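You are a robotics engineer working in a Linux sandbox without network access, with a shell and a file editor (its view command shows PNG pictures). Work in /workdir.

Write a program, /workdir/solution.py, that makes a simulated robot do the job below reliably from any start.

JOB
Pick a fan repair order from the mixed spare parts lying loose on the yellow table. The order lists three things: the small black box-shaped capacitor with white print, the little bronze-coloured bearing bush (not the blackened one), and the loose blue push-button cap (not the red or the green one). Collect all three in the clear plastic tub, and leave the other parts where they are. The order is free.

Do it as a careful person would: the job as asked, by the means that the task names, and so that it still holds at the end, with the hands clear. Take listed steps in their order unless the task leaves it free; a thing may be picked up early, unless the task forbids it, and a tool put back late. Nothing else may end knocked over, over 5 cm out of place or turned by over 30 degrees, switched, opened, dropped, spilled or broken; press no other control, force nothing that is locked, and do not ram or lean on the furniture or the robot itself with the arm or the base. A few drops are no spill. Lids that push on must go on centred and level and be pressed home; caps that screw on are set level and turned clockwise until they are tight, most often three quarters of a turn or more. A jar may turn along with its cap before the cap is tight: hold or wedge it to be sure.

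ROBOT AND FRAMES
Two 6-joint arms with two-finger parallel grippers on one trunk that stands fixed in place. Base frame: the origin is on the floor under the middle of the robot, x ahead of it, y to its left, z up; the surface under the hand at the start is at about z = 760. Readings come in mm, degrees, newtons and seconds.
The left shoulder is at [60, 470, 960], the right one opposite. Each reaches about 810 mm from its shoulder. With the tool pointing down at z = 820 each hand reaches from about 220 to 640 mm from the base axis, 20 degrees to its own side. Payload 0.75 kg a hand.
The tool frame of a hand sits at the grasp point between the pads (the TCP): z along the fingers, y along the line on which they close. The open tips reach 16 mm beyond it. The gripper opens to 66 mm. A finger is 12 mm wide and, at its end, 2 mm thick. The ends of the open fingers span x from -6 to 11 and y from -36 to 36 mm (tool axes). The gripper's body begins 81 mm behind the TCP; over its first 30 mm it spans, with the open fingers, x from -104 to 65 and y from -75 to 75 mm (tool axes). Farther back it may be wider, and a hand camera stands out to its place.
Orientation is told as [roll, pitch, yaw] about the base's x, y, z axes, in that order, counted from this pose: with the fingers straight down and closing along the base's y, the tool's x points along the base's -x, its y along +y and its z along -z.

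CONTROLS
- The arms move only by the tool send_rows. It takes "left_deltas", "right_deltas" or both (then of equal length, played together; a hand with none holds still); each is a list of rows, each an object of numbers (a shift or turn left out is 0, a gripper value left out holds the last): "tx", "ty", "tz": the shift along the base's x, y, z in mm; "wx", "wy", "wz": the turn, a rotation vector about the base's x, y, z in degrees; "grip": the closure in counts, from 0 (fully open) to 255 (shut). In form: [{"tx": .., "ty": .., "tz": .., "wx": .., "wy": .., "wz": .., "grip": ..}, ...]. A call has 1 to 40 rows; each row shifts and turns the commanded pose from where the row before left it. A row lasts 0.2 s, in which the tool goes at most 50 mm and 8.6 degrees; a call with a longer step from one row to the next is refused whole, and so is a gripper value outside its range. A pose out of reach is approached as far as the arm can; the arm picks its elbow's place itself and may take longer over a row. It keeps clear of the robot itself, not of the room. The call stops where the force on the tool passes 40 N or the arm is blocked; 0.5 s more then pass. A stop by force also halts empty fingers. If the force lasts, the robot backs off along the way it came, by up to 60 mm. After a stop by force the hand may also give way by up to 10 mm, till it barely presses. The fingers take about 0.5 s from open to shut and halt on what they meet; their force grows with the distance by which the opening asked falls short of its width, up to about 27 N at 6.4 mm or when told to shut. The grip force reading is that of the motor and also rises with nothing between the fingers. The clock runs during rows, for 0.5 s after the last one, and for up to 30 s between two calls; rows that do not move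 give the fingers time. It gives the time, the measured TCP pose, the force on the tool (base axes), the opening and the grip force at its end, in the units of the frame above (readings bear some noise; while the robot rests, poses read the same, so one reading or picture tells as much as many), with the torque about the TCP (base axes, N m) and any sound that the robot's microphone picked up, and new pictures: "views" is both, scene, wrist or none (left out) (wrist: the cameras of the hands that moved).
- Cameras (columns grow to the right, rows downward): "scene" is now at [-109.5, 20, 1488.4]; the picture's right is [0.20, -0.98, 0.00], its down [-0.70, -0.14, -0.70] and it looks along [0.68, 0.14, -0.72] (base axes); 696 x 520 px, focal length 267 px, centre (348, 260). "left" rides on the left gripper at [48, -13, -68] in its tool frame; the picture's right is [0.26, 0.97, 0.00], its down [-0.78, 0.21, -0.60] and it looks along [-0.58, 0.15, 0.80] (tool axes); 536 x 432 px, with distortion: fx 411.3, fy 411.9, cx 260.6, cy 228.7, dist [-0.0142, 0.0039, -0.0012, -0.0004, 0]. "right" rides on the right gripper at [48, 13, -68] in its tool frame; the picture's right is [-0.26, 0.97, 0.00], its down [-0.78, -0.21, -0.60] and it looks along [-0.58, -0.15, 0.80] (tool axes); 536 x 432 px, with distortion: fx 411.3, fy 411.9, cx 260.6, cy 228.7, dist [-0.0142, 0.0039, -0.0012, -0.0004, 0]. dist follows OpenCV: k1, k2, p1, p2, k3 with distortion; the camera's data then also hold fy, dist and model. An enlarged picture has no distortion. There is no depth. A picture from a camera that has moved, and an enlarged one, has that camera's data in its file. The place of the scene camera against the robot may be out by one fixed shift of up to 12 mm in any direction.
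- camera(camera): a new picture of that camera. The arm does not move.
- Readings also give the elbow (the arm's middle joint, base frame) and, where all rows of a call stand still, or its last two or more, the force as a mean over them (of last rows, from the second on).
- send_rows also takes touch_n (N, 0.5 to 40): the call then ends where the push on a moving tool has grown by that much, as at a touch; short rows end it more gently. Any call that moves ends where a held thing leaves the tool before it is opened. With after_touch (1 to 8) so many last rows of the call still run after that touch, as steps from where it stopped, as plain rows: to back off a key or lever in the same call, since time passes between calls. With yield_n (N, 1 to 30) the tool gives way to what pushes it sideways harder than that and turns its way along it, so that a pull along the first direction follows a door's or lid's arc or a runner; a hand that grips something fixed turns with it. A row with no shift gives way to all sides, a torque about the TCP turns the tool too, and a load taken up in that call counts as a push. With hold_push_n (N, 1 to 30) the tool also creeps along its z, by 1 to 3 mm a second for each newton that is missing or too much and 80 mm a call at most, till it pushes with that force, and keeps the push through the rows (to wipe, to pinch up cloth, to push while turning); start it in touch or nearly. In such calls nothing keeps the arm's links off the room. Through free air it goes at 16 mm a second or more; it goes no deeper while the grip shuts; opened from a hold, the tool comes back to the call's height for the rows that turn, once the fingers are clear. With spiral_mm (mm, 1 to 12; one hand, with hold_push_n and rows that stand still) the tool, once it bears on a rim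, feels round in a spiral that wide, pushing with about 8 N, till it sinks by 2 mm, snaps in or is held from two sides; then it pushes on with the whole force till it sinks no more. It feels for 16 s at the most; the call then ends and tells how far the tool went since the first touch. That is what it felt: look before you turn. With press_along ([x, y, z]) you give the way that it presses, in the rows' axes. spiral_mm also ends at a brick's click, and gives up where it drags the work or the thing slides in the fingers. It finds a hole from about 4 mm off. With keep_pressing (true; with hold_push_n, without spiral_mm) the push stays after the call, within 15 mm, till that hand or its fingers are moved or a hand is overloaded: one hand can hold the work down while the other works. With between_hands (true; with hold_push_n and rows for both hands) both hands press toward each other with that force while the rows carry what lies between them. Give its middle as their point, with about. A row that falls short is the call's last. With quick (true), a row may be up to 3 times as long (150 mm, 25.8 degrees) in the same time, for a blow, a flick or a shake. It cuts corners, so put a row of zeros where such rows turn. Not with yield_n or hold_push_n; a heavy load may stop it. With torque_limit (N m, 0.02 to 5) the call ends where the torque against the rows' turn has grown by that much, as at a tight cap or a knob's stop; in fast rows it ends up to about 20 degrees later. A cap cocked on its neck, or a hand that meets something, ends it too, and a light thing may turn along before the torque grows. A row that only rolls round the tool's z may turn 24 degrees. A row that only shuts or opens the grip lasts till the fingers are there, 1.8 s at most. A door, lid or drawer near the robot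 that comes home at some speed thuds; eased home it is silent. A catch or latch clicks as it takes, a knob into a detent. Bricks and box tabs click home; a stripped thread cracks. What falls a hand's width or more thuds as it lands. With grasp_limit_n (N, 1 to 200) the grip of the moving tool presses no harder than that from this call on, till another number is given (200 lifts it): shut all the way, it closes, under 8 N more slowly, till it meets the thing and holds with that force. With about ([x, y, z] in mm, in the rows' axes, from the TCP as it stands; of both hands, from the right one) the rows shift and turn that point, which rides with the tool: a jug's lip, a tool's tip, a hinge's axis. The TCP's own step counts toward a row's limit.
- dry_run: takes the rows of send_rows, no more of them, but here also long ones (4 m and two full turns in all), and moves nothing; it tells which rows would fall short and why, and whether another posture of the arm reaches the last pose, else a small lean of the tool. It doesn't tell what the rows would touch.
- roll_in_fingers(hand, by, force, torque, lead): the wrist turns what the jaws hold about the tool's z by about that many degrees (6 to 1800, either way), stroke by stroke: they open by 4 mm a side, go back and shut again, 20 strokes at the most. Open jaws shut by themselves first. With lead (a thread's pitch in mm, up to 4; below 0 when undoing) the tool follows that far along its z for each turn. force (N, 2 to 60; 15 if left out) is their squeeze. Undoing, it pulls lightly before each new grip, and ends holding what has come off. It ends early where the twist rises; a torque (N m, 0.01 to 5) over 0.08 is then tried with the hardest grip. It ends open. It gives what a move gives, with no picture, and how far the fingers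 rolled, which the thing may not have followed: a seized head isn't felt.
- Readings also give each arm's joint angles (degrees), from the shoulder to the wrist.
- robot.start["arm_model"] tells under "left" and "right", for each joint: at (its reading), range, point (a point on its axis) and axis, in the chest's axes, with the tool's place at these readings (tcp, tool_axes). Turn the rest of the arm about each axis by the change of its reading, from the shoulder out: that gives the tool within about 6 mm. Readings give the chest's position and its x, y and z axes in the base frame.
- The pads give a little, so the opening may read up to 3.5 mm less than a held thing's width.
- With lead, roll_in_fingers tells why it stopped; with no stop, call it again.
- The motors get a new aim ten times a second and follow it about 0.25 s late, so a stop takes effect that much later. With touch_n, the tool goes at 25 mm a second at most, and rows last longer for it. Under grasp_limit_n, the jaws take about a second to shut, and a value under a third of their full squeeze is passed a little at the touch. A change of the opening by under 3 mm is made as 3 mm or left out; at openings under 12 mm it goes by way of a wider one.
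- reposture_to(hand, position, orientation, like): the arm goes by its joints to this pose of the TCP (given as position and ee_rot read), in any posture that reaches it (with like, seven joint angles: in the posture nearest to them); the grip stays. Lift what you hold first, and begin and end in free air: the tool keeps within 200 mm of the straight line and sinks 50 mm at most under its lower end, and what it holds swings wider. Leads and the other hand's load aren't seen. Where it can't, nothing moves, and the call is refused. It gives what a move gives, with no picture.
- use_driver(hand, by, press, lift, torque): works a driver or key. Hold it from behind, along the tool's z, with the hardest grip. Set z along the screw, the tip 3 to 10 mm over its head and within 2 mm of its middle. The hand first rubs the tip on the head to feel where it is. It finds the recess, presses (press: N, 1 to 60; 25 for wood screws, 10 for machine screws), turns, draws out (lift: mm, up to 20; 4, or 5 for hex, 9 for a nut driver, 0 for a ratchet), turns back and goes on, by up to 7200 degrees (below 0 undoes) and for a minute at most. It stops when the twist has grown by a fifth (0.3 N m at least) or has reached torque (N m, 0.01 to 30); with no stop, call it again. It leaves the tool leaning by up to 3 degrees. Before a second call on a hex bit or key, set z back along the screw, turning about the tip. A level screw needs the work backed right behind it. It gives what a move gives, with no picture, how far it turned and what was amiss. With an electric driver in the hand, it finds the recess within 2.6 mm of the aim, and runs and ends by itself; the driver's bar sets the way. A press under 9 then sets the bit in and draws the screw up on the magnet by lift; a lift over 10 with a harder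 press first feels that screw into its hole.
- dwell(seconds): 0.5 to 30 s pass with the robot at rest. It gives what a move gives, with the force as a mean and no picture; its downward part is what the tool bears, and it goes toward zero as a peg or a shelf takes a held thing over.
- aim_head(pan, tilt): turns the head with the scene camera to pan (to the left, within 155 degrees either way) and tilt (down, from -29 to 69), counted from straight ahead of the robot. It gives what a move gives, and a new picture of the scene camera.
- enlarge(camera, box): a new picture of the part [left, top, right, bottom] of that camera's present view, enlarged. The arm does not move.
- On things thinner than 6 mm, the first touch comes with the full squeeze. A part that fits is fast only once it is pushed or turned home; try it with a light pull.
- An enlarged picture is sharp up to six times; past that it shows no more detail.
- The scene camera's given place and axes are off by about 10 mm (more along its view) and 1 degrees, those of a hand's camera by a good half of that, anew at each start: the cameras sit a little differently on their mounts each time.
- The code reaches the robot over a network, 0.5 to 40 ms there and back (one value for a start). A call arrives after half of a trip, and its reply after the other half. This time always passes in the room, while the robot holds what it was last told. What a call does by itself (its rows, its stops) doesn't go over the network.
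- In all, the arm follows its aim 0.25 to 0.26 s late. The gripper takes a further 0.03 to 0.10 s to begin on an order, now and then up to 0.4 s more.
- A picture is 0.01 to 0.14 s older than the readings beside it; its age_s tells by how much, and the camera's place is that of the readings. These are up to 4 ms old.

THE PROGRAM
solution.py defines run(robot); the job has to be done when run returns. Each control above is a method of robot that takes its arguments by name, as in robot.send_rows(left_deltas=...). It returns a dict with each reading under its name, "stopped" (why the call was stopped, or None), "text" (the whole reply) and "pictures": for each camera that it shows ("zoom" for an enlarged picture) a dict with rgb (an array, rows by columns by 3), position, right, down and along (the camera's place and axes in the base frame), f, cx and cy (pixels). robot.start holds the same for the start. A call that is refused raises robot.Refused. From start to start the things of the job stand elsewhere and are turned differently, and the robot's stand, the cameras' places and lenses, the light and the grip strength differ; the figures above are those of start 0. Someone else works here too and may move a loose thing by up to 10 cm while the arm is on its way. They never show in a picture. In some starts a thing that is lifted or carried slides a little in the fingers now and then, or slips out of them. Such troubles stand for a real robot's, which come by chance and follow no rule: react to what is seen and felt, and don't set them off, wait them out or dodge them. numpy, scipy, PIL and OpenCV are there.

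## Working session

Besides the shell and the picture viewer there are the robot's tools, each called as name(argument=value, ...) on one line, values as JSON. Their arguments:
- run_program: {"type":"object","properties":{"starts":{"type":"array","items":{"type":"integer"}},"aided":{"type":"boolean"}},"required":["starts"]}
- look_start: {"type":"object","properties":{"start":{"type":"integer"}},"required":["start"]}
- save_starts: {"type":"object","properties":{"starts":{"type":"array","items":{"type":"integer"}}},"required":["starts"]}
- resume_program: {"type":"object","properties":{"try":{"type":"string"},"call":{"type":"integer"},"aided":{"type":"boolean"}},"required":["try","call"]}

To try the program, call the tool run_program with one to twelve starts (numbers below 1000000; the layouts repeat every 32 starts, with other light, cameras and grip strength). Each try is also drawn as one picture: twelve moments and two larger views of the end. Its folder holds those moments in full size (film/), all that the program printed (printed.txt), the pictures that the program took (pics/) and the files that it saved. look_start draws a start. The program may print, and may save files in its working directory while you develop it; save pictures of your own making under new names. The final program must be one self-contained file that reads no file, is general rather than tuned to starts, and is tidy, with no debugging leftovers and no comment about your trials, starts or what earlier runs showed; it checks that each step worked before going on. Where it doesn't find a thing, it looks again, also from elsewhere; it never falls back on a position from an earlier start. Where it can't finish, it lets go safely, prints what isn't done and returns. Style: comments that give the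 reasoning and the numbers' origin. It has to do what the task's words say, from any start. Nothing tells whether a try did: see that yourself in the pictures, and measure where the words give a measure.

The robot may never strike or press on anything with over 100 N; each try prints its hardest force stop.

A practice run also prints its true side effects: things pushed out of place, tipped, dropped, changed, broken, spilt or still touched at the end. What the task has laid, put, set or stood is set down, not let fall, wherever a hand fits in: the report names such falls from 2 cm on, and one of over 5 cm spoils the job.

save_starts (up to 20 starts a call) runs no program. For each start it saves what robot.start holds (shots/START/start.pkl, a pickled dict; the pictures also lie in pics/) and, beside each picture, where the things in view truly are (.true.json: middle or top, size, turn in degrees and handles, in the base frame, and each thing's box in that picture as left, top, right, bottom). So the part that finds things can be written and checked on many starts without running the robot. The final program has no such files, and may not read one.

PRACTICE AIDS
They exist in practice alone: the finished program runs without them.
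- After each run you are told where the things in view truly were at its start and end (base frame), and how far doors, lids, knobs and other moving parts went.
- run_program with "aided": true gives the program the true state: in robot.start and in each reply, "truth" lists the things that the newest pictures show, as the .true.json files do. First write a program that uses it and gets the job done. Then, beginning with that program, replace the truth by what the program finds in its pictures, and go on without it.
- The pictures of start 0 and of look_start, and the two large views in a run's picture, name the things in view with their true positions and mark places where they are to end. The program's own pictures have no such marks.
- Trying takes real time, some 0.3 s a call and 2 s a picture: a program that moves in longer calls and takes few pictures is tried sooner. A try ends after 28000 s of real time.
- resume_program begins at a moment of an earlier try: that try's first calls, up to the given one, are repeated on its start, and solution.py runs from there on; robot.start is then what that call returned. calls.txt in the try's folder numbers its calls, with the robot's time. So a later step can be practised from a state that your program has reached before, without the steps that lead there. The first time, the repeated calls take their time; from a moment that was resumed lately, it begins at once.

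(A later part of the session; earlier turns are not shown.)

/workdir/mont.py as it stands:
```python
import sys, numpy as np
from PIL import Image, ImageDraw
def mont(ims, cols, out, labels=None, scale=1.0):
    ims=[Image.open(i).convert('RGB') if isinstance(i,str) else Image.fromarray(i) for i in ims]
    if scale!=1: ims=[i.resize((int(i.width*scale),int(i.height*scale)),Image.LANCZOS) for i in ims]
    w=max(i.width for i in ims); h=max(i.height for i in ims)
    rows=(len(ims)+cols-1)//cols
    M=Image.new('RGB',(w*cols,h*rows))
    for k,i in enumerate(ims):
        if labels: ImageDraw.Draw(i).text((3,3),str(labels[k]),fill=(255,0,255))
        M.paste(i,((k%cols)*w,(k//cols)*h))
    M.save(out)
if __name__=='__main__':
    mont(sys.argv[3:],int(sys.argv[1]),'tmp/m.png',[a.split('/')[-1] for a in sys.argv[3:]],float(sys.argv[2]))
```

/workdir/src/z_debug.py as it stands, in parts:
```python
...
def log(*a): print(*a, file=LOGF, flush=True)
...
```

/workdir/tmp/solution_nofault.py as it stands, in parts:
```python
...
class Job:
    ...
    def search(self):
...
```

run_program(starts=[0,3,5,6,7,54], aided=true)

```text
start 0: the program crashed; ended at 32 s after 36 calls; force stops 0; side effects: capacitor is still touched; picture: runs/012_start0/film.png
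truly, at the start (base frame, mm): run capacitor middle [439.0, -142.0, 767.0], turned 152.0 degrees; parts tub middle [460.0, 12.0, 780.0], turned 90.0 degrees; bronze bearing bush middle [341.0, 104.0, 765.0], turned -48.0 degrees; spare key cap middle [276.0, -24.0, 769.0], turned -92.0 degrees; spare key cap middle [305.0, -120.0, 769.0], turned -90.0 degrees; blackened worn bush middle [325.0, 180.0, 765.0], turned -90.0 degrees; spare key cap middle [445.0, -240.0, 769.0], turned -90.0 degrees; guard nut middle [480.0, 200.0, 766.0], turned -90.0 degrees; spinner knob middle [440.0, -350.0, 773.0], turned -90.0 degrees; left table drawer middle [440.0, 165.0, 658.0], slid to 0.0 (shut 0.0, open 340.0); socket switch middle [595.0, 372.0, 794.0], turned to -12.0 degrees (shut -12.0, open 12.0); right table drawer middle [440.0, -380.0, 658.0], slid to 0.0 (shut 0.0, open 340.0)
truly, at the end (base frame, mm): run capacitor middle [440.0, -96.0, 831.0], turned 156.0 degrees; parts tub middle [460.0, 12.0, 780.0], turned 90.0 degrees; bronze bearing bush middle [341.0, 104.0, 765.0], turned -48.0 degrees; spare key cap middle [276.0, -24.0, 769.0], turned -92.0 degrees; spare key cap middle [305.0, -120.0, 769.0], turned -90.0 degrees; spare key cap middle [445.0, -240.0, 769.0], turned -90.0 degrees; spinner knob middle [440.0, -350.0, 773.0], turned -90.0 degrees; guard nut middle [480.0, 200.0, 766.0], turned -90.0 degrees; blackened worn bush middle [325.0, 180.0, 765.0], turned -90.0 degrees; left table drawer middle [440.0, 165.0, 658.0], slid to 0.0 (shut 0.0, open 340.0); socket switch middle [595.0, 372.0, 794.0], turned to -12.0 degrees (shut -12.0, open 12.0); right table drawer middle [440.0, -380.0, 658.0], slid to 0.0 (shut 0.0, open 340.0); microfibre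 towel middle [793.0, -277.0, 773.0], its own corners [[826.0, -292.0, 763.0], [602.0, -329.0, 764.0], [824.0, -208.0, 790.0], [979.0, -246.0, 774.0]], 56% lying open; tilt knob middle [868.0, -54.0, 831.0], turned to -0.0 degrees (shut -180.0, open 90.0); screwdriver middle [860.0, -278.0, 784.0], turned -92.0 degrees; motor cover middle [886.0, -156.0, 859.0], turned -173.0 degrees
truly, parts that move: left table drawer slides from 0 (shut) to 340 (open) mm: 0 at the start, 0 to 0 on the way, 0 at the end; socket switch turns from -12 (shut) to 12 (open) degrees: -12 at the start, -12 to -12 on the way, -12 at the end; right table drawer slides from 0 (shut) to 340 (open) mm: 0 at the start, 0 to 0 on the way, 0 at the end; ring clasp turns from 0 (shut) to 70 (open) degrees: 50 at the start, 50 to 50 on the way, 50 at the end; tilt knob turns from -180 (shut) to 90 (open) degrees: -0 at the start, -0 to -0 on the way, -0 at the end
Traceback (most recent call last):
  File "solution.py", line 872, in run
    if job.round():
       ~~~~~~~~~^^
  File "solution.py", line 858, in round
    self.deliver()
    ~~~~~~~~~~~~^^
  File "solution.py", line 977, in g
    try: return f(self, *a)
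                ~^^^^^^^^^^
  File "solution.py", line 802, in deliver
    self.carry(goal, plan.yaw, plan.lean)
    ~~~~~~~~~~^^^^^^^^^^^^^^^^^^^^^^^^^^^
  File "solution.py", line 988, in carry
    arm.open_to(arm.width + 5); arm.send([{"grip": 255}], grasp_limit_n=SQUEEZE_N); arm.aim = None
    ~~~~~~~~~~~^^^^^^^^^^^^^^^
  File "solution.py", line 946, in g
    r = f(self, *a, **k); return r
  File "solution.py", line 921, in ot
    log(f'  STAT release {job.held} z {self.tip[2]:.1f} lean {self.lean:.0f} plan z {job.plan.at[2]:.0f} m{STATE["tub"].match:.2f}')
                                                                                                           ~~~~~^^^^^^^
KeyError: 'tub'

start 3: the program crashed; ended at 37 s after 34 calls; force stops 0; side effects: capacitor is still touched; picture: runs/012_start3/film.png
truly, at the start (base frame, mm): run capacitor middle [305.0, -164.0, 767.0], turned 156.0 degrees; parts tub middle [416.0, -161.0, 780.0], turned 177.0 degrees; bronze bearing bush middle [354.0, 175.0, 765.0], turned -167.0 degrees; spare key cap middle [312.0, -21.0, 769.0], turned -157.0 degrees; blackened worn bush middle [275.0, 130.0, 765.0], turned -90.0 degrees; guard nut middle [430.0, 150.0, 766.0], turned -90.0 degrees; spare key cap middle [255.0, -170.0, 769.0], turned -90.0 degrees; spare key cap middle [395.0, -290.0, 769.0], turned -90.0 degrees; spinner knob middle [390.0, -400.0, 773.0], turned -90.0 degrees
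truly, at the end (base frame, mm): run capacitor middle [341.0, -169.0, 828.0], turned 115.0 degrees; parts tub middle [416.0, -161.0, 780.0], turned 177.0 degrees; bronze bearing bush middle [354.0, 175.0, 765.0], turned -167.0 degrees; spare key cap middle [312.0, -21.0, 769.0], turned -157.0 degrees; spare key cap middle [255.0, -170.0, 769.0], turned -90.0 degrees; spare key cap middle [395.0, -290.0, 769.0], turned -90.0 degrees; spinner knob middle [390.0, -400.0, 773.0], turned -90.0 degrees; socket switch middle [544.0, 322.0, 794.0], turned to -12.0 degrees (shut -12.0, open 12.0); blackened worn bush middle [275.0, 130.0, 765.0], turned -90.0 degrees; guard nut middle [430.0, 150.0, 766.0], turned -90.0 degrees; microfibre towel middle [743.0, -327.0, 773.0], its own corners [[776.0, -341.0, 763.0], [552.0, -379.0, 764.0], [774.0, -258.0, 790.0], [929.0, -295.0, 774.0]], 56% lying open
truly, parts that move: socket switch turns from -12 (shut) to 12 (open) degrees: -12 at the start, -12 to -12 on the way, -12 at the end; ring clasp turns from 0 (shut) to 70 (open) degrees: 50 at the start, 50 to 50 on the way, 50 at the end
Traceback (most recent call last):
  File "solution.py", line 872, in run
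    if job.round():
       ~~~~~~~~~^^
  File "solution.py", line 858, in round
    self.deliver()
    ~~~~~~~~~~~~^^
  File "solution.py", line 977, in g
    try: return f(self, *a)
                ~^^^^^^^^^^
  File "solution.py", line 802, in deliver
    self.carry(goal, plan.yaw, plan.lean)
    ~~~~~~~~~~^^^^^^^^^^^^^^^^^^^^^^^^^^^
  File "solution.py", line 988, in carry
    arm.open_to(arm.width + 5); arm.send([{"grip": 255}], grasp_limit_n=SQUEEZE_N); arm.aim = None
    ~~~~~~~~~~~^^^^^^^^^^^^^^^
  File "solution.py", line 946, in g
    r = f(self, *a, **k); return r
  File "solution.py", line 921, in ot
    log(f'  STAT release {job.held} z {self.tip[2]:.1f} lean {self.lean:.0f} plan z {job.plan.at[2]:.0f} m{STATE["tub"].match:.2f}')
                                                                                                           ~~~~~^^^^^^^
KeyError: 'tub'

start 5: the program crashed; ended at 30 s after 35 calls; force stops 0; side effects: capacitor is still touched; picture: runs/012_start5/film.png
truly, at the start (base frame, mm): run capacitor middle [421.0, -247.0, 767.0], turned -80.0 degrees; parts tub middle [437.0, -82.0, 780.0], turned -169.0 degrees; bronze bearing bush middle [345.0, 95.0, 765.0], turned -80.0 degrees; spare key cap middle [341.0, 11.0, 769.0], turned 83.0 degrees; blackened worn bush middle [275.0, 130.0, 765.0], turned -90.0 degrees; spare key cap middle [395.0, -290.0, 769.0], turned -90.0 degrees; guard nut middle [430.0, 150.0, 766.0], turned -90.0 degrees; spare key cap middle [255.0, -170.0, 769.0], turned -90.0 degrees; spinner knob middle [390.0, -400.0, 773.0], turned -90.0 degrees; socket switch middle [545.0, 322.0, 794.0], turned to -12.0 degrees (shut -12.0, open 12.0)
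truly, at the end (base frame, mm): run capacitor middle [429.0, -192.0, 828.0], turned -67.0 degrees; parts tub middle [437.0, -82.0, 780.0], turned -169.0 degrees; bronze bearing bush middle [345.0, 95.0, 765.0], turned -80.0 degrees; spare key cap middle [341.0, 11.0, 769.0], turned 83.0 degrees; spare key cap middle [395.0, -290.0, 769.0], turned -90.0 degrees; spare key cap middle [255.0, -170.0, 769.0], turned -90.0 degrees; spinner knob middle [390.0, -400.0, 773.0], turned -90.0 degrees; socket switch middle [545.0, 322.0, 794.0], turned to -12.0 degrees (shut -12.0, open 12.0); microfibre towel middle [743.0, -327.0, 773.0], its own corners [[776.0, -342.0, 763.0], [552.0, -379.0, 764.0], [774.0, -258.0, 790.0], [929.0, -296.0, 774.0]], 56% lying open; guard nut middle [430.0, 150.0, 766.0], turned -90.0 degrees; blackened worn bush middle [275.0, 130.0, 765.0], turned -90.0 degrees; motor shaft middle [812.0, -220.0, 889.0], turned to 0.0 degrees (shut 0.0, open 360.0); tilt knob middle [818.0, -104.0, 831.0], turned to -0.0 degrees (shut -180.0, open 90.0); motor cover middle [836.0, -206.0, 859.0], turned -173.0 degrees; fan motor middle [869.0, -187.0, 818.0], turned to 20.2 degrees (shut -15.0, open 23.0); ring clasp middle [585.0, -605.0, 764.0], turned to 50.0 degrees (shut 0.0, open 70.0)
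truly, parts that move: socket switch turns from -12 (shut) to 12 (open) degrees: -12 at the start, -12 to -12 on the way, -12 at the end; ring clasp turns from 0 (shut) to 70 (open) degrees: 50 at the start, 50 to 50 on the way, 50 at the end; motor shaft turns from 0 (shut) to 360 (open) degrees: 0 at the start, 0 to 0 on the way, 0 at the end; tilt knob turns from -180 (shut) to 90 (open) degrees: -0 at the start, -0 to -0 on the way, -0 at the end; fan motor turns from -15 (shut) to 23 (open) degrees: 20.2 at the start, 20.2 to 20.2 on the way, 20.2 at the end
Traceback (most recent call last):
  File "solution.py", line 872, in run
    if job.round():
       ~~~~~~~~~^^
  File "solution.py", line 858, in round
    self.deliver()
    ~~~~~~~~~~~~^^
  File "solution.py", line 977, in g
    try: return f(self, *a)
                ~^^^^^^^^^^
  File "solution.py", line 802, in deliver
    self.carry(goal, plan.yaw, plan.lean)
    ~~~~~~~~~~^^^^^^^^^^^^^^^^^^^^^^^^^^^
  File "solution.py", line 988, in carry
    arm.open_to(arm.width + 5); arm.send([{"grip": 255}], grasp_limit_n=SQUEEZE_N); arm.aim = None
    ~~~~~~~~~~~^^^^^^^^^^^^^^^
  File "solution.py", line 946, in g
    r = f(self, *a, **k); return r
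  File "solution.py", line 921, in ot
    log(f'  STAT release {job.held} z {self.tip[2]:.1f} lean {self.lean:.0f} plan z {job.plan.at[2]:.0f} m{STATE["tub"].match:.2f}')
                                                                                                           ~~~~~^^^^^^^
KeyError: 'tub'

start 6: the program crashed; ended at 33 s after 35 calls; force stops 0; side effects: capacitor is still touched; picture: runs/012_start6/film.png
truly, at the start (base frame, mm): run capacitor middle [328.0, -176.0, 767.0], turned -18.0 degrees; parts tub middle [479.0, -168.0, 780.0], turned 152.0 degrees; bronze bearing bush middle [352.0, 119.0, 765.0], turned -5.0 degrees; spare key cap middle [386.0, -30.0, 769.0], turned -162.0 degrees; blackened worn bush middle [325.0, 80.0, 765.0], turned -90.0 degrees; spare key cap middle [305.0, -220.0, 769.0], turned -90.0 degrees; guard nut middle [480.0, 100.0, 766.0], turned -90.0 degrees; spare key cap middle [445.0, -340.0, 769.0], turned -90.0 degrees; left table drawer middle [440.0, 65.0, 658.0], slid to 0.0 (shut 0.0, open 340.0)
truly, at the end (base frame, mm): run capacitor middle [375.0, -182.0, 827.0], turned -22.0 degrees; parts tub middle [479.0, -168.0, 780.0], turned 152.0 degrees; bronze bearing bush middle [352.0, 119.0, 765.0], turned -5.0 degrees; spare key cap middle [386.0, -30.0, 769.0], turned -162.0 degrees; spare key cap middle [305.0, -220.0, 769.0], turned -90.0 degrees; spare key cap middle [445.0, -340.0, 769.0], turned -90.0 degrees; blackened worn bush middle [325.0, 80.0, 765.0], turned -90.0 degrees; spinner knob middle [440.0, -450.0, 773.0], turned -90.0 degrees; guard nut middle [480.0, 100.0, 766.0], turned -90.0 degrees; left table drawer middle [440.0, 65.0, 658.0], slid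 to 0.0 (shut 0.0, open 340.0); right table drawer middle [440.0, -480.0, 658.0], slid to 0.0 (shut 0.0, open 340.0); socket switch middle [595.0, 272.0, 794.0], turned to -12.0 degrees (shut -12.0, open 12.0)
truly, parts that move: left table drawer slides from 0 (shut) to 340 (open) mm: 0 at the start, 0 to 0 on the way, 0 at the end; socket switch turns from -12 (shut) to 12 (open) degrees: -12 at the start, -12 to -12 on the way, -12 at the end; right table drawer slides from 0 (shut) to 340 (open) mm: 0 at the start, 0 to 0 on the way, 0 at the end
Traceback (most recent call last):
  File "solution.py", line 872, in run
    if job.round():
       ~~~~~~~~~^^
  File "solution.py", line 858, in round
    self.deliver()
    ~~~~~~~~~~~~^^
  File "solution.py", line 977, in g
    try: return f(self, *a)
                ~^^^^^^^^^^
  File "solution.py", line 802, in deliver
    self.carry(goal, plan.yaw, plan.lean)
    ~~~~~~~~~~^^^^^^^^^^^^^^^^^^^^^^^^^^^
  File "solution.py", line 988, in carry
    arm.open_to(arm.width + 5); arm.send([{"grip": 255}], grasp_limit_n=SQUEEZE_N); arm.aim = None
    ~~~~~~~~~~~^^^^^^^^^^^^^^^
  File "solution.py", line 946, in g
    r = f(self, *a, **k); return r
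  File "solution.py", line 921, in ot
    log(f'  STAT release {job.held} z {self.tip[2]:.1f} lean {self.lean:.0f} plan z {job.plan.at[2]:.0f} m{STATE["tub"].match:.2f}')
                                                                                                           ~~~~~^^^^^^^
KeyError: 'tub'

start 7: the program crashed; ended at 32 s after 33 calls; force stops 0; side effects: capacitor is still touched; picture: runs/012_start7/film.png
truly, at the start (base frame, mm): run capacitor middle [380.0, -204.0, 767.0], turned 50.0 degrees; parts tub middle [486.0, -35.0, 780.0], turned 1.0 degrees; bronze bearing bush middle [400.0, 196.0, 765.0], turned 78.0 degrees; spare key cap middle [311.0, 35.0, 769.0], turned -129.0 degrees; spare key cap middle [445.0, -140.0, 769.0], turned -90.0 degrees; spare key cap middle [305.0, -20.0, 769.0], turned -90.0 degrees; spinner knob middle [440.0, -250.0, 773.0], turned -90.0 degrees; blackened worn bush middle [325.0, 280.0, 765.0], turned -90.0 degrees; guard nut middle [480.0, 300.0, 766.0], turned -90.0 degrees; right table drawer middle [440.0, -280.0, 658.0], slid to 0.0 (shut 0.0, open 340.0); left table drawer middle [440.0, 265.0, 658.0], slid to 0.0 (shut 0.0, open 340.0)
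truly, at the end (base frame, mm): run capacitor middle [416.0, -152.0, 831.0], turned 80.0 degrees; parts tub middle [486.0, -35.0, 780.0], turned 1.0 degrees; bronze bearing bush middle [400.0, 196.0, 765.0], turned 78.0 degrees; spare key cap middle [311.0, 35.0, 769.0], turned -129.0 degrees; spare key cap middle [445.0, -140.0, 769.0], turned -90.0 degrees; spinner knob middle [440.0, -250.0, 773.0], turned -90.0 degrees; spare key cap middle [305.0, -20.0, 769.0], turned -90.0 degrees; right table drawer middle [440.0, -280.0, 658.0], slid to 0.0 (shut 0.0, open 340.0); blackened worn bush middle [325.0, 280.0, 765.0], turned -90.0 degrees; guard nut middle [480.0, 300.0, 766.0], turned -90.0 degrees; socket switch middle [595.0, 472.0, 794.0], turned to -12.0 degrees (shut -12.0, open 12.0); ring clasp middle [635.0, -455.0, 764.0], turned to 50.0 degrees (shut 0.0, open 70.0); microfibre towel middle [793.0, -177.0, 773.0], its own corners [[826.0, -192.0, 763.0], [602.0, -229.0, 764.0], [824.0, -108.0, 790.0], [979.0, -146.0, 774.0]], 56% lying open; left table drawer middle [440.0, 265.0, 658.0], slid to 0.0 (shut 0.0, open 340.0); screwdriver middle [860.0, -178.0, 784.0], turned -92.0 degrees
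truly, parts that move: right table drawer slides from 0 (shut) to 340 (open) mm: 0 at the start, 0 to 0 on the way, 0 at the end; left table drawer slides from 0 (shut) to 340 (open) mm: 0 at the start, 0 to 0 on the way, 0 at the end; socket switch turns from -12 (shut) to 12 (open) degrees: -12 at the start, -12 to -12 on the way, -12 at the end; ring clasp turns from 0 (shut) to 70 (open) degrees: 50 at the start, 50 to 50 on the way, 50 at the end
Traceback (most recent call last):
  File "solution.py", line 872, in run
    if job.round():
       ~~~~~~~~~^^
  File "solution.py", line 858, in round
    self.deliver()
    ~~~~~~~~~~~~^^
  File "solution.py", line 977, in g
    try: return f(self, *a)
                ~^^^^^^^^^^
  File "solution.py", line 802, in deliver
    self.carry(goal, plan.yaw, plan.lean)
    ~~~~~~~~~~^^^^^^^^^^^^^^^^^^^^^^^^^^^
  File "solution.py", line 988, in carry
    arm.open_to(arm.width + 5); arm.send([{"grip": 255}], grasp_limit_n=SQUEEZE_N); arm.aim = None
    ~~~~~~~~~~~^^^^^^^^^^^^^^^
  File "solution.py", line 946, in g
    r = f(self, *a, **k); return r
  File "solution.py", line 921, in ot
    log(f'  STAT release {job.held} z {self.tip[2]:.1f} lean {self.lean:.0f} plan z {job.plan.at[2]:.0f} m{STATE["tub"].match:.2f}')
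                                                                                                           ~~~~~^^^^^^^
KeyError: 'tub'

start 54: the program crashed; ended at 113 s after 119 calls; force stops 0; side effects: capacitor is still touched; picture: runs/012_start54/film.png
truly, at the start (base frame, mm): run capacitor middle [378.0, -339.0, 767.0], turned -91.0 degrees; parts tub middle [417.0, -109.0, 780.0], turned -165.0 degrees; bronze bearing bush middle [354.0, 190.0, 765.0], turned 22.0 degrees; spare key cap middle [254.0, -127.0, 769.0], turned -12.0 degrees; guard nut middle [430.0, 150.0, 766.0], turned -90.0 degrees; spinner knob middle [390.0, -400.0, 773.0], turned -90.0 degrees; spare key cap middle [255.0, -170.0, 769.0], turned -90.0 degrees; spare key cap middle [395.0, -290.0, 769.0], turned -90.0 degrees; socket switch middle [545.0, 322.0, 794.0], turned to -12.0 degrees (shut -12.0, open 12.0)
truly, at the end (base frame, mm): run capacitor middle [296.0, -281.0, 830.0], turned -85.0 degrees; parts tub middle [417.0, -109.0, 780.0], turned -165.0 degrees; bronze bearing bush middle [354.0, 190.0, 765.0], turned 22.0 degrees; spare key cap middle [254.0, -127.0, 769.0], turned -12.0 degrees; spare key cap middle [395.0, -290.0, 769.0], turned -90.0 degrees; spare key cap middle [255.0, -170.0, 769.0], turned -90.0 degrees; spinner knob middle [390.0, -400.0, 773.0], turned -90.0 degrees; socket switch middle [545.0, 322.0, 794.0], turned to -12.0 degrees (shut -12.0, open 12.0); guard nut middle [430.0, 150.0, 766.0], turned -90.0 degrees; ring clasp middle [585.0, -605.0, 764.0], turned to 50.0 degrees (shut 0.0, open 70.0); microfibre towel middle [743.0, -327.0, 773.0], its own corners [[776.0, -342.0, 763.0], [552.0, -379.0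, 764.0], [774.0, -258.0, 790.0], [929.0, -296.0, 774.0]], 56% lying open
truly, parts that move: socket switch turns from -12 (shut) to 12 (open) degrees: -12 at the start, -12 to -12 on the way, -12 at the end; ring clasp turns from 0 (shut) to 70 (open) degrees: 50 at the start, 50 to 50 on the way, 50 at the end; right table drawer slides from 0 (shut) to 340 (open) mm: 0 at the start, 0 to 0 on the way, 0 at the end
Looking again: stopped in row 6 (right hand): the held thing left the tool; the commanded pose is now the measured one
Looking again: the capacitor is not where it was
Looking again: stopped in row 5 (right hand): the held thing left the tool; the commanded pose is now the measured one
Traceback (most recent call last):
  File "solution.py", line 872, in run
    if job.round():
       ~~~~~~~~~^^
  File "solution.py", line 858, in round
    self.deliver()
    ~~~~~~~~~~~~^^
  File "solution.py", line 977, in g
    try: return f(self, *a)
                ~^^^^^^^^^^
  File "solution.py", line 802, in deliver
    self.carry(goal, plan.yaw, plan.lean)
    ~~~~~~~~~~^^^^^^^^^^^^^^^^^^^^^^^^^^^
  File "solution.py", line 988, in carry
    arm.open_to(arm.width + 5); arm.send([{"grip": 255}], grasp_limit_n=SQUEEZE_N); arm.aim = None
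    ~~~~~~~~~~~^^^^^^^^^^^^^^^
  File "solution.py", line 946, in g
    r = f(self, *a, **k); return r
  File "solution.py", line 921, in ot
    log(f'  STAT release {job.held} z {self.tip[2]:.1f} lean {self.lean:.0f} plan z {job.plan.at[2]:.0f} m{STATE["tub"].match:.2f}')
                                                                                                           ~~~~~^^^^^^^
KeyError: 'tub'
```

```bash
cd /workdir && cp tmp/solution_nofault.py solution.py && sed -i "s/m{STATE\[\"tub\"\].match:.2f}'/'/" src/z_debug.py && grep -v '^      \.' runs/012_start54/log.txt | sed -n 9,200p | cut -c1-210; grep -n "STAT width capacitor" runs/01[01]*/log.txt | awk '{print $NF}' | sort -n | uniq -c
```

```text
   rec #3 ['capacit [ 377.4 -342.2] y87 m1.00', 'red cap [ 253.5 -171.2] y0 m0.95', 'blue ca [ 251.7 -127.6] y0 m0.95', 'knob [ 393.2 -401.1] y0 m0.94', 'green c [ 397.1 -290.3] y0 m0.94', 'guard n [422.5 154.2
== pick capacitor
  plan left c45 at [419.3 -93.4 774. ] yaw -57 lean 30 open 44 room 9.6 loose 50.0
  plan right c4 at [ 412.7 -128.6  761. ] yaw 44 lean 0 open 44 room 12.4 loose 50.0
  plan None
  plan right c18 at [ 377.4 -342.2  761. ] yaw 87 lean 0 open 61 room 24.1 loose 50.0
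 r go [ 375.9 -372.2  886. ] 87.1 0 -> None [ 373.5 -373.1  884. ] err [-2.4 -1.  -2. ] w65.9 sq0.0 F [-4.9 -1.9  3.3]
 r go [ 376.4 -361.7  851. ] 87.1 0 -> None [ 376.8 -362.1  852.4] err [ 0.3 -0.4  1.4] w65.9 sq0.1 F [3.3 1.3 6.9]
  calib right [ 46.5  18.8 -60.9] 0.86
   #4 ['capacit [ 370.8 -348.1] y95 m0.97', 'green c [ 385.4 -298.7] y0 m0.85']
  plan right c18 at [ 377.4 -342.2  761. ] yaw 95 lean 0 open 61 room 25.1 loose 50.0
 r open_to 61.0 -> None [ 376.  -361.9  850.7] err  w61.0 sq0.0 F [ 0.  -1.9  4.4]
 r go [ 371.6 -357.   816. ] 95.3 0 -> None [ 373.6 -357.   816.4] err [2.  0.1 0.4] w61.0 sq0.0 F [ 2.7 -0.6  6.8]
  calib right [ 46.5  19.  -60.9] 0.91
   #5 ['capacit [ 371.3 -345.5] y97 m0.94']
   rec #6 ['capacit [ 377.3 -339.8] y90 m1.01', 'green c [ 396.9 -290.3] y0 m0.95', 'red cap [ 253.5 -171.2] y0 m0.95', 'blue ca [ 251.5 -127.8] y0 m0.92', 'tub [ 415. -111.] y17 m0.65']
 r go [ 371.3 -345.5  786. ] 95.3 0 -> None [ 373.4 -346.2  786.5] err [ 2.1 -0.6  0.5] w61.0 sq0.0 F [2.8 0.  6.9]
   #7 ['capacit [ 375.1 -344.4] y97 m0.82']
 r align [ 375.1 -344.4  761. ] -> None [ 374.3 -343.9  785.6] err [-0.8  0.5 24.6] w61.0 sq0.1 F [6.1 1.1 0.4]
 r lower [ 375.1 -344.4  747. ] -> True [ 376.1 -344.3  761.6] err [ 1.1  0.1 14.6] w61.3 sq0.8 F [1.9 0.  3.1]
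   #8 ['capacit [ 373.5 -345.6] y97 m0.81']
  STAT touch capacitor z 761.6 lean 0 off [-1.   2.8] m0.81
  STAT width capacitor 34.0
 r go [ 375.4 -343.9  819. ] 95.3 0.3 -> None [ 376.4 -343.   820.3] err [1.  0.9 1.3] w4.1 sq0.0 F [4.1 2.6 1.8]
!! TROUBLE pick stopped in row 6 (right hand): the held thing left the tool; the commanded pose is now the measured one
== make_way
 r jump [ 372.7 -344.3  861.6] 95.3 0.0 -> None [ 370.7 -346.4  852.3] err [-2.  -2.  -9.3] w0.0 sq16.4 F [ 8.   2.  -4.6]
 r go [ 358.5 -362.5  931. ] 95.2 -0.5 -> None [ 358.7 -361.2  930.3] err [ 0.2  1.3 -0.7] w0.0 sq16.8 F [-0.6  0.8 -9.4]
 r go [ 330. -400.  990.] 0 0 -> None [ 330.1 -399.2  990.8] err [0.1 0.8 0.8] w0.0 sq17.5 F [ 0.4  1.2 -9.5]
 r jump [ 330. -400.  990.] -> None [ 329.7 -400.5  990.7] err [-0.3 -0.5  0.7] w0.0 sq16.8 F [ 1.3 -0.7  6.3]
 r open_to 66 -> None [ 329.5 -400.4  989.5] err  w65.9 sq0.2 F [-2.7 -0.1  1.4]
== survey
   rec #11 ['red cap [ 253.5 -171.2] y0 m0.95', 'knob [ 393.2 -401.1] y0 m0.94', 'green c [ 396.9 -290.3] y0 m0.94', 'guard n [422.6 154.1] y0 m0.94', 'blue ca [ 251.5 -127.6] y0 m0.93', 'bronze  [344.5 192.9] 
== pick capacitor
  plan left c45 at [419.3 -93.4 774. ] yaw -57 lean 30 open 44 room 9.6 loose 50.0
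  plan right c4 at [ 412.7 -128.6  761. ] yaw 44 lean 0 open 44 room 12.4 loose 50.0
  plan None
  plan right c1 at [ 326.  -359.6  761. ] yaw -20 lean 0 open 55 room 33.0 loose 50.0
 r go [ 295.4 -351.5  886. ] -20.1 0 -> None [ 295.1 -351.4  886.7] err [-0.2  0.1  0.7] w65.9 sq0.0 F [ 1.6 -0.4  7.7]
 r go [ 305.3 -355.1  851. ] -20.1 0 -> None [ 305.5 -355.3  852.6] err [ 0.3 -0.2  1.6] w65.9 sq0.1 F [0.6 2.6 6.9]
   #12 ['knob [ 393.2 -401.3] y0 m0.90', 'capacit [ 324.2 -363.4] y78 m0.86', 'capacit [ 382.8 -394. ] y34 m0.76 ODD', 'green c [ 384.4 -292.8] y0 m0.69']
  plan right c1 at [ 326.  -359.6  761. ] yaw -12 lean 0 open 55 room 29.0 loose 50.0
 r open_to 55.0 -> None [ 305.5 -355.9  850.5] err  w54.7 sq0.0 F [-1.3 -0.4  1.4]
 r go [ 315.4 -361.6  816. ] -12.0 0 -> None [ 315.2 -359.6  817.7] err [-0.2  2.   1.7] w54.7 sq0.0 F [0.6 2.2 6.6]
   #13 ['capacit [ 306.  -366.4] y78 m0.85', 'capacit [ 382.6 -390.8] y80 m0.76 ODD']
!! TROUBLE pick the capacitor is not where it was
== make_way
 r go [ 319.6 -371.7  931. ] -12.2 0.1 -> None [ 320.  -370.8  931.5] err [0.4 0.9 0.5] w54.7 sq0.1 F [-0.4  1.1 -9.1]
 r go [ 330. -400.  990.] 0 0 -> None [ 328.4 -399.9  991.6] err [-1.6  0.1  1.6] w54.7 sq0.1 F [-1.5  0.8 -8.4]
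 r jump [ 330. -400.  990.] -> None [ 329.1 -400.2  990.7] err [-0.9 -0.2  0.7] w54.7 sq0.0 F [ 0.7 -0.1  6.3]
 r open_to 66 -> None [ 328.8 -400.3  989.7] err  w65.7 sq0.1 F [0.6 0.2 5.1]
== survey
   rec #16 ['red cap [ 253.4 -171.3] y0 m0.96', 'knob [ 393.  -401.6] y0 m0.94', 'blue ca [ 251.6 -127.7] y0 m0.94', 'green c [ 397.1 -290.3] y0 m0.94', 'guard n [422.5 154.1] y0 m0.94', 'bronze  [344.6 192.9] 
== pick capacitor
  plan left c45 at [419.3 -93.4 774. ] yaw -57 lean 30 open 44 room 9.6 loose 50.0
  plan right c4 at [ 412.7 -128.6  761. ] yaw 44 lean 0 open 44 room 12.4 loose 50.0
  plan None
  plan right c18 at [ 235.4 -377.6  761. ] yaw -22 lean 0 open 55 room 8.0 loose 50.0
 r go [ 205.1 -368.8  886. ] -21.6 0 -> None [ 205.8 -369.6  886.1] err [ 0.6 -0.8  0.1] w65.7 sq0.1 F [10.5  4.7  0.9]
 r go [ 214.9 -372.6  851. ] -21.6 0 -> None [ 214.9 -373.2  851.5] err [ 0.  -0.6  0.5] w65.7 sq0.0 F [-0.4  1.7  7.3]
   #17 ['knob [ 390.2 -393.5] y0 m0.89', 'capacit [ 236.7 -381.2] y78 m0.83', 'capacit [ 377.2 -389.6] y53 m0.74 ODD']
  plan right c11 at [ 235.4 -377.6  761. ] yaw -12 lean 0 open 55 room 13.1 loose 50.0
 r open_to 55.0 -> None [ 214.7 -373.4  850.4] err  w56.1 sq0.1 F [1.2 0.5 3.2]
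 r go [ 227.9 -379.4  816. ] -12.0 0 -> None [ 227.6 -379.8  818. ] err [-0.2 -0.4  2. ] w56.1 sq0.0 F [1.9 2.1 7.8]
   #18 ['capacit [ 234.1 -379. ] y79 m0.87', 'capacit [ 376.6 -386.7] y85 m0.72 ODD']
   rec #19 ['red cap [ 253.6 -171.2] y0 m0.94', 'green c [ 397.2 -290.5] y0 m0.94', 'blue ca [ 251.6 -127.8] y0 m0.93', 'capacit [ 236.1 -377.3] y75 m0.78', 'tub [ 414. -111.] y18 m0.67']
 r go [ 234.1 -379.   786. ] -12.0 0 -> None [ 234.9 -379.3  787.8] err [ 0.8 -0.3  1.8] w56.1 sq0.1 F [2.2 2.3 7.4]
   #20 ['capacit [ 234.9 -376.8] y80 m0.88', 'capacit [ 382.8 -382.9] y31 m0.66']
 r align [ 234.9 -376.8  761. ] -> None [ 234.2 -377.2  786.8] err [-0.7 -0.4 25.8] w56.1 sq0.0 F [ 7.5  2.3 -6.1]
 r lower [ 234.9 -376.8  747. ] -> True [ 235.7 -376.8  761.1] err [ 0.8 -0.  14.1] w54.7 sq3.0 F [1.8 0.5 8.3]
   #21 ['capacit [ 233.  -374.6] y79 m0.86', 'capacit [ 221.1 -367.5] y81 m0.76 ODD']
  STAT touch capacitor z 761.1 lean 0 off [-3.2  1.7] m0.86
  STAT width capacitor 36.5
 r go [ 235.7 -377.7  819. ] -11.2 0.3 -> None [ 238.3 -377.5  808.4] err [  2.5   0.2 -10.6] w0.8 sq0.1 F [ 0.3 -2.3 -0.4]
!! TROUBLE pick stopped in row 5 (right hand): the held thing left the tool; the commanded pose is now the measured one
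== make_way
 r jump [ 233.9 -378.5  864.5] -11.5 -0.4 -> None [ 229.4 -381.2  858.3] err [-4.5 -2.7 -6.2] w0.0 sq0.0 F [  1.2  -1.  -10.2]
 r go [ 259.6 -386.9  931. ] -11.4 -1.5 -> None [ 259.6 -387.4  932.1] err [ 0.  -0.6  1.1] w0.0 sq0.1 F [ 0.6  1.7 -9.2]
 r go [ 330. -400.  990.] 0 0 -> None [ 328.2 -400.9  990.4] err [-1.8 -0.9  0.4] w0.0 sq0.1 F [-11.2  -2.1  -5.7]
 r jump [ 330. -400.  990.] -> None [ 329.1 -401.   989.9] err [-0.9 -1.  -0.1] w0.0 sq0.1 F [-1.8 -1.9  2.9]
 r open_to 66 -> None [ 329.2 -400.9  988.3] err  w65.9 sq0.1 F [-3.8 -3.  -1.8]
== survey
   rec #24 ['red cap [ 253.5 -171.2] y0 m0.95', 'knob [ 393.  -401.6] y0 m0.94', 'blue ca [ 251.6 -127.7] y0 m0.94', 'guard n [422.5 154.1] y0 m0.94', 'green c [ 397.1 -290.3] y0 m0.94', 'bronze  [344.6 192.9] 
== pick capacitor
  plan left c45 at [419.3 -93.4 774. ] yaw -57 lean 30 open 44 room 9.6 loose 50.0
  plan right c4 at [ 412.7 -128.6  761. ] yaw 44 lean 0 open 44 room 12.4 loose 50.0
  plan None
  plan right c20 at [ 239.2 -378.1  761. ] yaw -16 lean 0 open 55 room 14.4 loose 50.0
 r go [ 209.8 -369.3  886. ] -15.6 0 -> None [ 209.7 -369.   886.2] err [-0.1  0.3  0.2] w65.9 sq0.1 F [10.5  4.2  1.1]
 r go [ 219.9 -372.1  851. ] -15.6 0 -> None [ 219.8 -370.5  851.5] err [-0.1  1.6  0.5] w65.9 sq0.1 F [0.7 2.6 8.7]
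   #25 ['knob [ 390.9 -393.9] y0 m0.89', 'capacit [ 239.9 -381.3] y84 m0.83']
  plan right c20 at [ 239.2 -378.1  761. ] yaw -6 lean 0 open 55 room 19.4 loose 50.0
 r open_to 55.0 -> None [ 218.9 -371.2  849.2] err  w54.7 sq0.1 F [-2.4 -0.7  3.6]
 r go [ 230.9 -380.4  816. ] -6.1 0 -> None [ 231.9 -380.1  815.6] err [ 1.   0.3 -0.4] w54.7 sq0.0 F [1.2 1.7 7.4]
   #26 ['capacit [ 237.2 -378.8] y84 m0.89', 'capacit [ 376.4 -386.7] y88 m0.72 ODD', 'capacit [ 386.8 -392.8] y-3 m0.70']
   rec #27 ['blue ca [ 251.6 -127.8] y0 m0.93', 'red cap [ 253.5 -171.3] y0 m0.92', 'green c [ 397.1 -290.3] y0 m0.92', 'tub [ 413. -112.] y20 m0.65']
 r go [ 237.2 -378.8  786. ] -6.1 0 -> None [ 238.3 -378.7  786.3] err [1.1 0.1 0.3] w54.7 sq0.1 F [1.3 3.1 7.9]
   #28 ['capacit [ 234.9 -376. ] y86 m0.86', 'capacit [ 358.5 -384. ] y158 m0.65', 'capacit [ 374. -384.] y87 m0.55 ODD']
 r align [ 234.9 -376.   761. ] -> None [ 235.8 -376.3  785.9] err [ 0.9 -0.3 24.9] w54.7 sq0.1 F [ 5.5  1.2 -4.9]
   #29 ['capacit [ 237.1 -376.2] y84 m0.86']
 r align [ 237.1 -376.2  761. ] -> None [ 236.4 -375.6  785.8] err [-0.7  0.6 24.8] w54.7 sq0.1 F [1.8 2.5 0.5]
 r lower [ 237.1 -376.2  747. ] -> True [ 239.4 -374.8  761.4] err [ 2.3  1.4 14.4] w55.0 sq1.0 F [-2.  -2.6  1.9]
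   #30 ['capacit [ 236.5 -374.5] y86 m0.85']
  STAT touch capacitor z 761.4 lean 0 off [-2.9  0.1] m0.85
  STAT width capacitor 36.5
 r go [ 241.3 -373.9  819. ] -5.4 0.7 -> None [ 242.4 -372.3  819.7] err [1.1 1.6 0.7] w36.5 sq13.4 F [ -1.2  -0.7 -11.2]
== deliver
  plan left c45 at [419.3 -93.4 774. ] yaw -57 lean 30 open 46 room 9.6 loose 50.0
  plan right c4 at [ 420.4 -126.4  761. ] yaw 44 lean 0 open 46 room 13.3 loose 50.0
 r go [ 304.  -285.5  823.1] 11.7 0.5 -> None [ 304.5 -285.3  823.9] err [0.5 0.2 0.7] w36.5 sq12.9 F [-9.5 -7.3  0.9]
FAULT drop capacitor [ 304.5 -285.3  823.9]
 r open_to 41.5 -> None [ 304.5 -285.3  823.9] err  w36.5 sq12.9 F [-9.5 -7.3  0.9]
      1 26.2
      1 26.3
      2 26.5
      7 36.2
      5 36.3
      9 36.4
      1 36.6
```

```bash
cd /workdir && python3 - <<'EOF'
from mont import mont
import glob
F=[glob.glob(f'runs/012_start54/o{n:03d}_*.jpg')[0] for n in (7,8,12,13,17,21,25,30)]
mont(F,4,'tmp/m.png',[f[17:] for f in F],.85)
EOF
grep -E "^ *(2[0-9]|3[0-9]|8[0-9]|9[0-9]) " runs/012_start54/calls.txt | cut -c1-200 | head -5; grep -n -A6 "STAT touch" runs/012_start54/log.txt | grep -E '\. \[' | cut -c1-150; ls runs/012_start54/film
```

```text
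20 20.8 s send_rows
21 21.6 s send_rows
22 22.3 s send_rows
23 23.1 s send_rows
24 23.8 s send_rows
48-      . [ 375.4 -343.9  761.2] w34.0 F [-0.2  0.7  0. ] lead [-0.2 -0.7 -0.4  0.  -0.  -0. ]
117-      . [ 235.7 -377.7  760.9] w36.5 F [ 2.2 -1.9 -0.4] lead [ 0.2 -0.8 -0.4  0.4 -0.4  0.2]
166-      . [ 241.3 -373.9  761.2] w36.5 F [ 5.3  2.1 -0.6] lead [-0.  -0.9 -0.   0.2  0.  -0.2]
00_0s.png
01_13s.png
02_24s.png
03_29s.png
04_42s.png
05_53s.png
06_64s.png
07_75s.png
08_86s.png
09_92s.png
10_102s.png
11_113s.png
```

View /workdir/tmp/m.png

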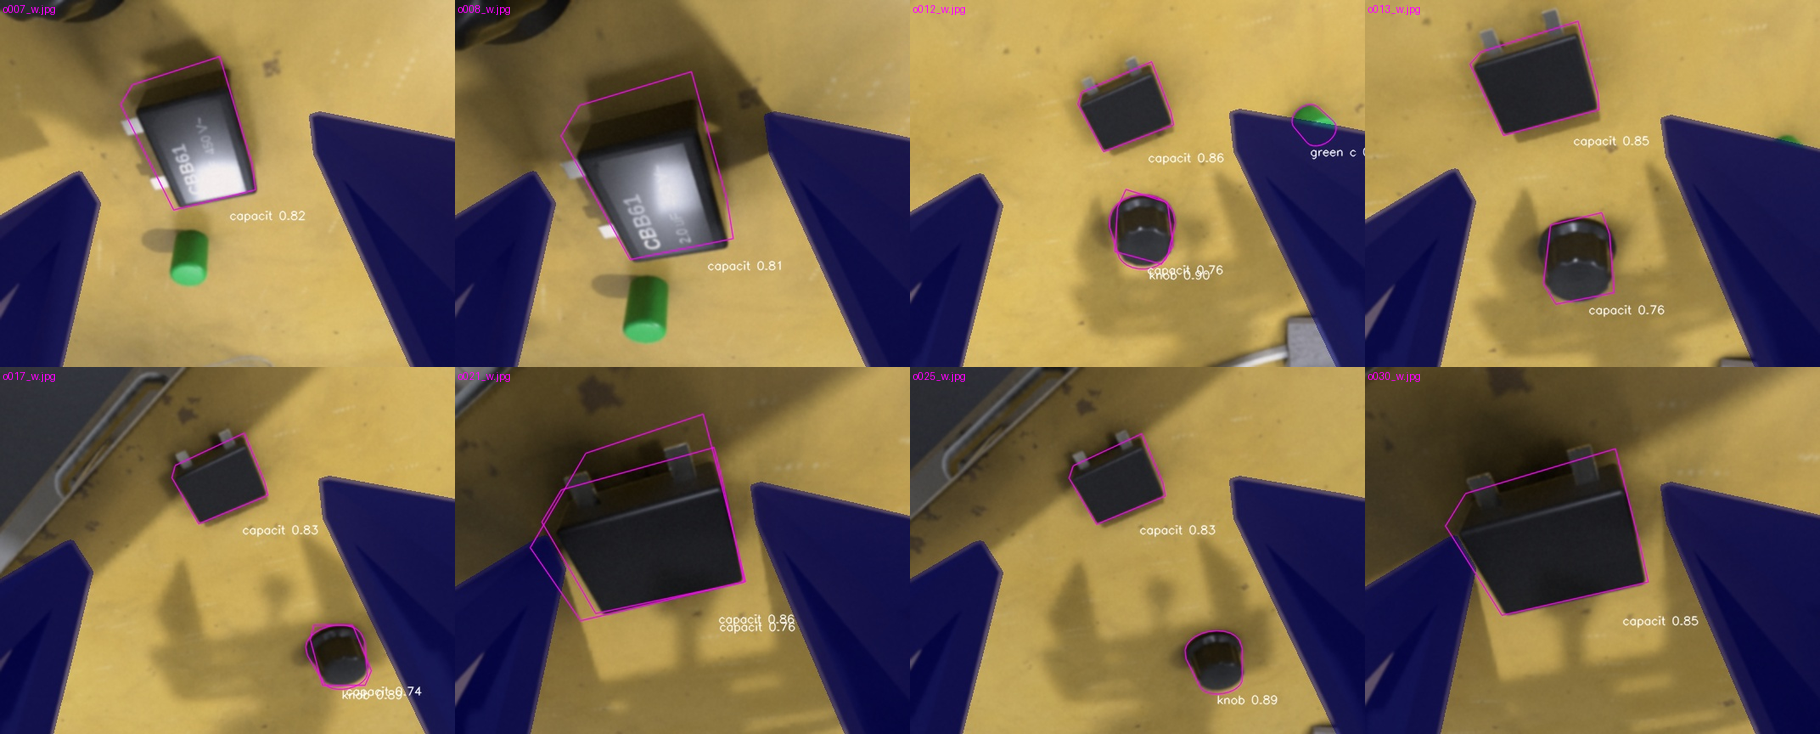

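```bash
cd /workdir && grep -l -E "left the tool|slipped" runs/*/printed.txt runs/*/log.txt 2>/dev/null; grep -E "STAT (width|touch|release)|== deliver" runs/011_start54/log.txt | cut -c1-120; python3 - <<'EOF'
import re,glob
# width and squeeze while a part is carried
for f in sorted(glob.glob('/workdir/runs/009*/log.txt')+glob.glob('/workdir/runs/01[01]*/log.txt')):
    out=[];cur=None
    for l in open(f):
        m=re.search(r'STAT width (.*) (\S+)$',l)
        if m: cur=[m[1][:3],float(m[2]),[],[]]; out.append(cur)
        elif cur and re.match(r' [lr] (go|align|lower)',l):
            m=re.search(r' w(\S+) sq(\S+)',l); cur[2].append(float(m[1])); cur[3].append(float(m[2]))
        elif 'open_to' in l: cur=None
    print(f[14:26],' | '.join(f'{n} {w} {min(W)}-{max(W)} sq{min(S):.0f}-{max(S):.0f}' for n,w,W,S in out if W))
EOF
```

```text
runs/012_start54/printed.txt
runs/012_start54/log.txt
  STAT touch bronze bush z 759.6 lean 1 off [-1.7 -0.8] m0.96
  STAT width bronze bush 13.7
== deliver
== deliver
  STAT touch bronze bush z 760.0 lean -0 off [1.  1.3] m0.95
  STAT width bronze bush 13.9
== deliver
  STAT release bronze bush z 764.0 lean -1 plan z 761 m0.56
  STAT touch blue cap z 760.2 lean -0 off [ 0.  -0.3] m0.77
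  STAT width blue cap 13.2
== deliver
  STAT release blue cap z 763.9 lean -2 plan z 761 m0.59
  STAT touch capacitor z 761.0 lean -0 off [-2.1 -1.1] m0.96
  STAT width capacitor 26.5
== deliver
  STAT release capacitor z 779.9 lean -0 plan z 761 m0.56
009_start1/l cap 36.3 36.3-36.3 sq12-13
009_start2/l cap 36.2 36.2-36.2 sq14-15 | bro 14.1 14.1-14.1 sq15-15 | blu 13.4 13.4-13.4 sq13-14
009_start4/l cap 36.5 36.1-36.3 sq15-16 | bro 13.8 13.8-13.8 sq12-13 | blu 13.3 13.1-13.3 sq14-14
009_start9/l cap 36.3 36.3-36.3 sq14-15 | bro 13.6 13.6-13.9 sq14-15 | blu 13.0 13.0-13.0 sq14-15
010_start1/l cap 36.3 36.3-36.3 sq12-16 | cap 36.3 36.3-36.3 sq12-13 | bro 13.9 13.9-13.9 sq12-13 | blu 13.0 13.0-13.0 sq13-14
010_start11/ cap 36.2 36.2-36.2 sq12-13 | bro 14.2 14.2-14.2 sq12-13 | blu 13.2 13.2-13.2 sq14-14
010_start13/ cap 36.2 36.2-36.2 sq13-13 | cap 36.2 36.2-36.2 sq13-14 | bro 13.9 13.9-13.9 sq14-15 | blu 13.2 13.2-13.2 sq13-13
010_start16/ cap 26.5 26.5-26.5 sq14-15 | bro 13.9 13.9-13.9 sq12-13 | blu 13.6 13.6-13.6 sq13-14
010_start17/ cap 36.3 36.3-36.3 sq12-14 | bro 13.9 13.9-13.9 sq13-13 | blu 13.0 13.0-13.0 sq14-15
010_start21/ cap 36.4 36.4-36.4 sq15-16 | cap 26.2 26.2-26.2 sq15-16 | bro 13.6 13.6-13.6 sq15-16 | blu 12.9 12.9-12.9 sq14-14
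010_start28/ cap 36.4 36.4-36.4 sq14-14 | bro 13.7 13.7-13.7 sq13-14 | bro 13.9 13.9-13.9 sq14-14 | blu 13.1 13.1-13.1 sq12-13
010_start30/ cap 36.6 36.6-36.6 sq12-13 | bro 13.9 13.9-13.9 sq12-13 | blu 13.2 13.2-13.2 sq15-15
011_start40/ bro 13.8 13.8-13.8 sq13-13 | bro 13.9 13.9-13.9 sq12-13 | blu 13.5 13.5-13.5 sq13-13 | cap 36.4 36.4-36.4 sq12-13
011_start42/ cap 36.4 36.0-36.0 sq16-16 | bro 13.7 13.7-13.7 sq16-17 | blu 13.3 13.3-13.3 sq13-14
011_start44/ cap 36.2 36.2-36.2 sq12-13 | bro 14.0 14.0-14.0 sq12-13 | blu 13.2 13.2-13.2 sq13-14
011_start46/ cap 36.2 36.2-36.2 sq12-13 | bro 14.1 14.1-14.1 sq13-13 | blu 13.4 13.4-13.4 sq13-14
011_start47/ cap 26.3 26.3-26.3 sq12-13 | bro 14.0 14.0-14.0 sq12-12 | blu 13.3 13.3-13.3 sq13-13
011_start50/ cap 36.2 36.2-36.2 sq12-13 | bro 13.8 13.8-13.8 sq13-13 | blu 13.2 13.2-13.2 sq14-15
011_start51/ cap 36.4 36.2-36.2 sq14-15 | bro 13.8 13.8-13.8 sq13-13 | blu 13.4 13.2-13.4 sq13-14
011_start52/ cap 36.2 36.2-36.2 sq12-13 | bro 13.8 13.8-13.8 sq14-14 | blu 13.5 13.0-13.2 sq13-14
011_start54/ bro 13.7 13.7-13.9 sq14-15 | bro 13.9 13.7-13.9 sq14-15 | blu 13.2 13.2-13.2 sq13-14 | cap 26.5 26.2-26.5 sq14-15
011_start55/ cap 36.4 36.4-36.4 sq12-13 | cap 36.4 36.4-36.4 sq13-13 | bro 13.8 13.8-13.8 sq12-13 | blu 13.1 13.1-13.1 sq14-15 | cap 36.4 36.4-36.4 sq12-13 | cap 36.4 36.0-36.0 sq15-16
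011_start56/ cap 36.3 36.3-36.3 sq13-13 | bro 14.0 14.0-14.0 sq12-13 | blu 13.3 13.3-13.3 sq14-15
011_start57/ cap 36.3 36.3-36.3 sq13-14 | bro 13.9 13.9-13.9 sq14-14 | blu 13.3 13.3-13.3 sq14-15
```

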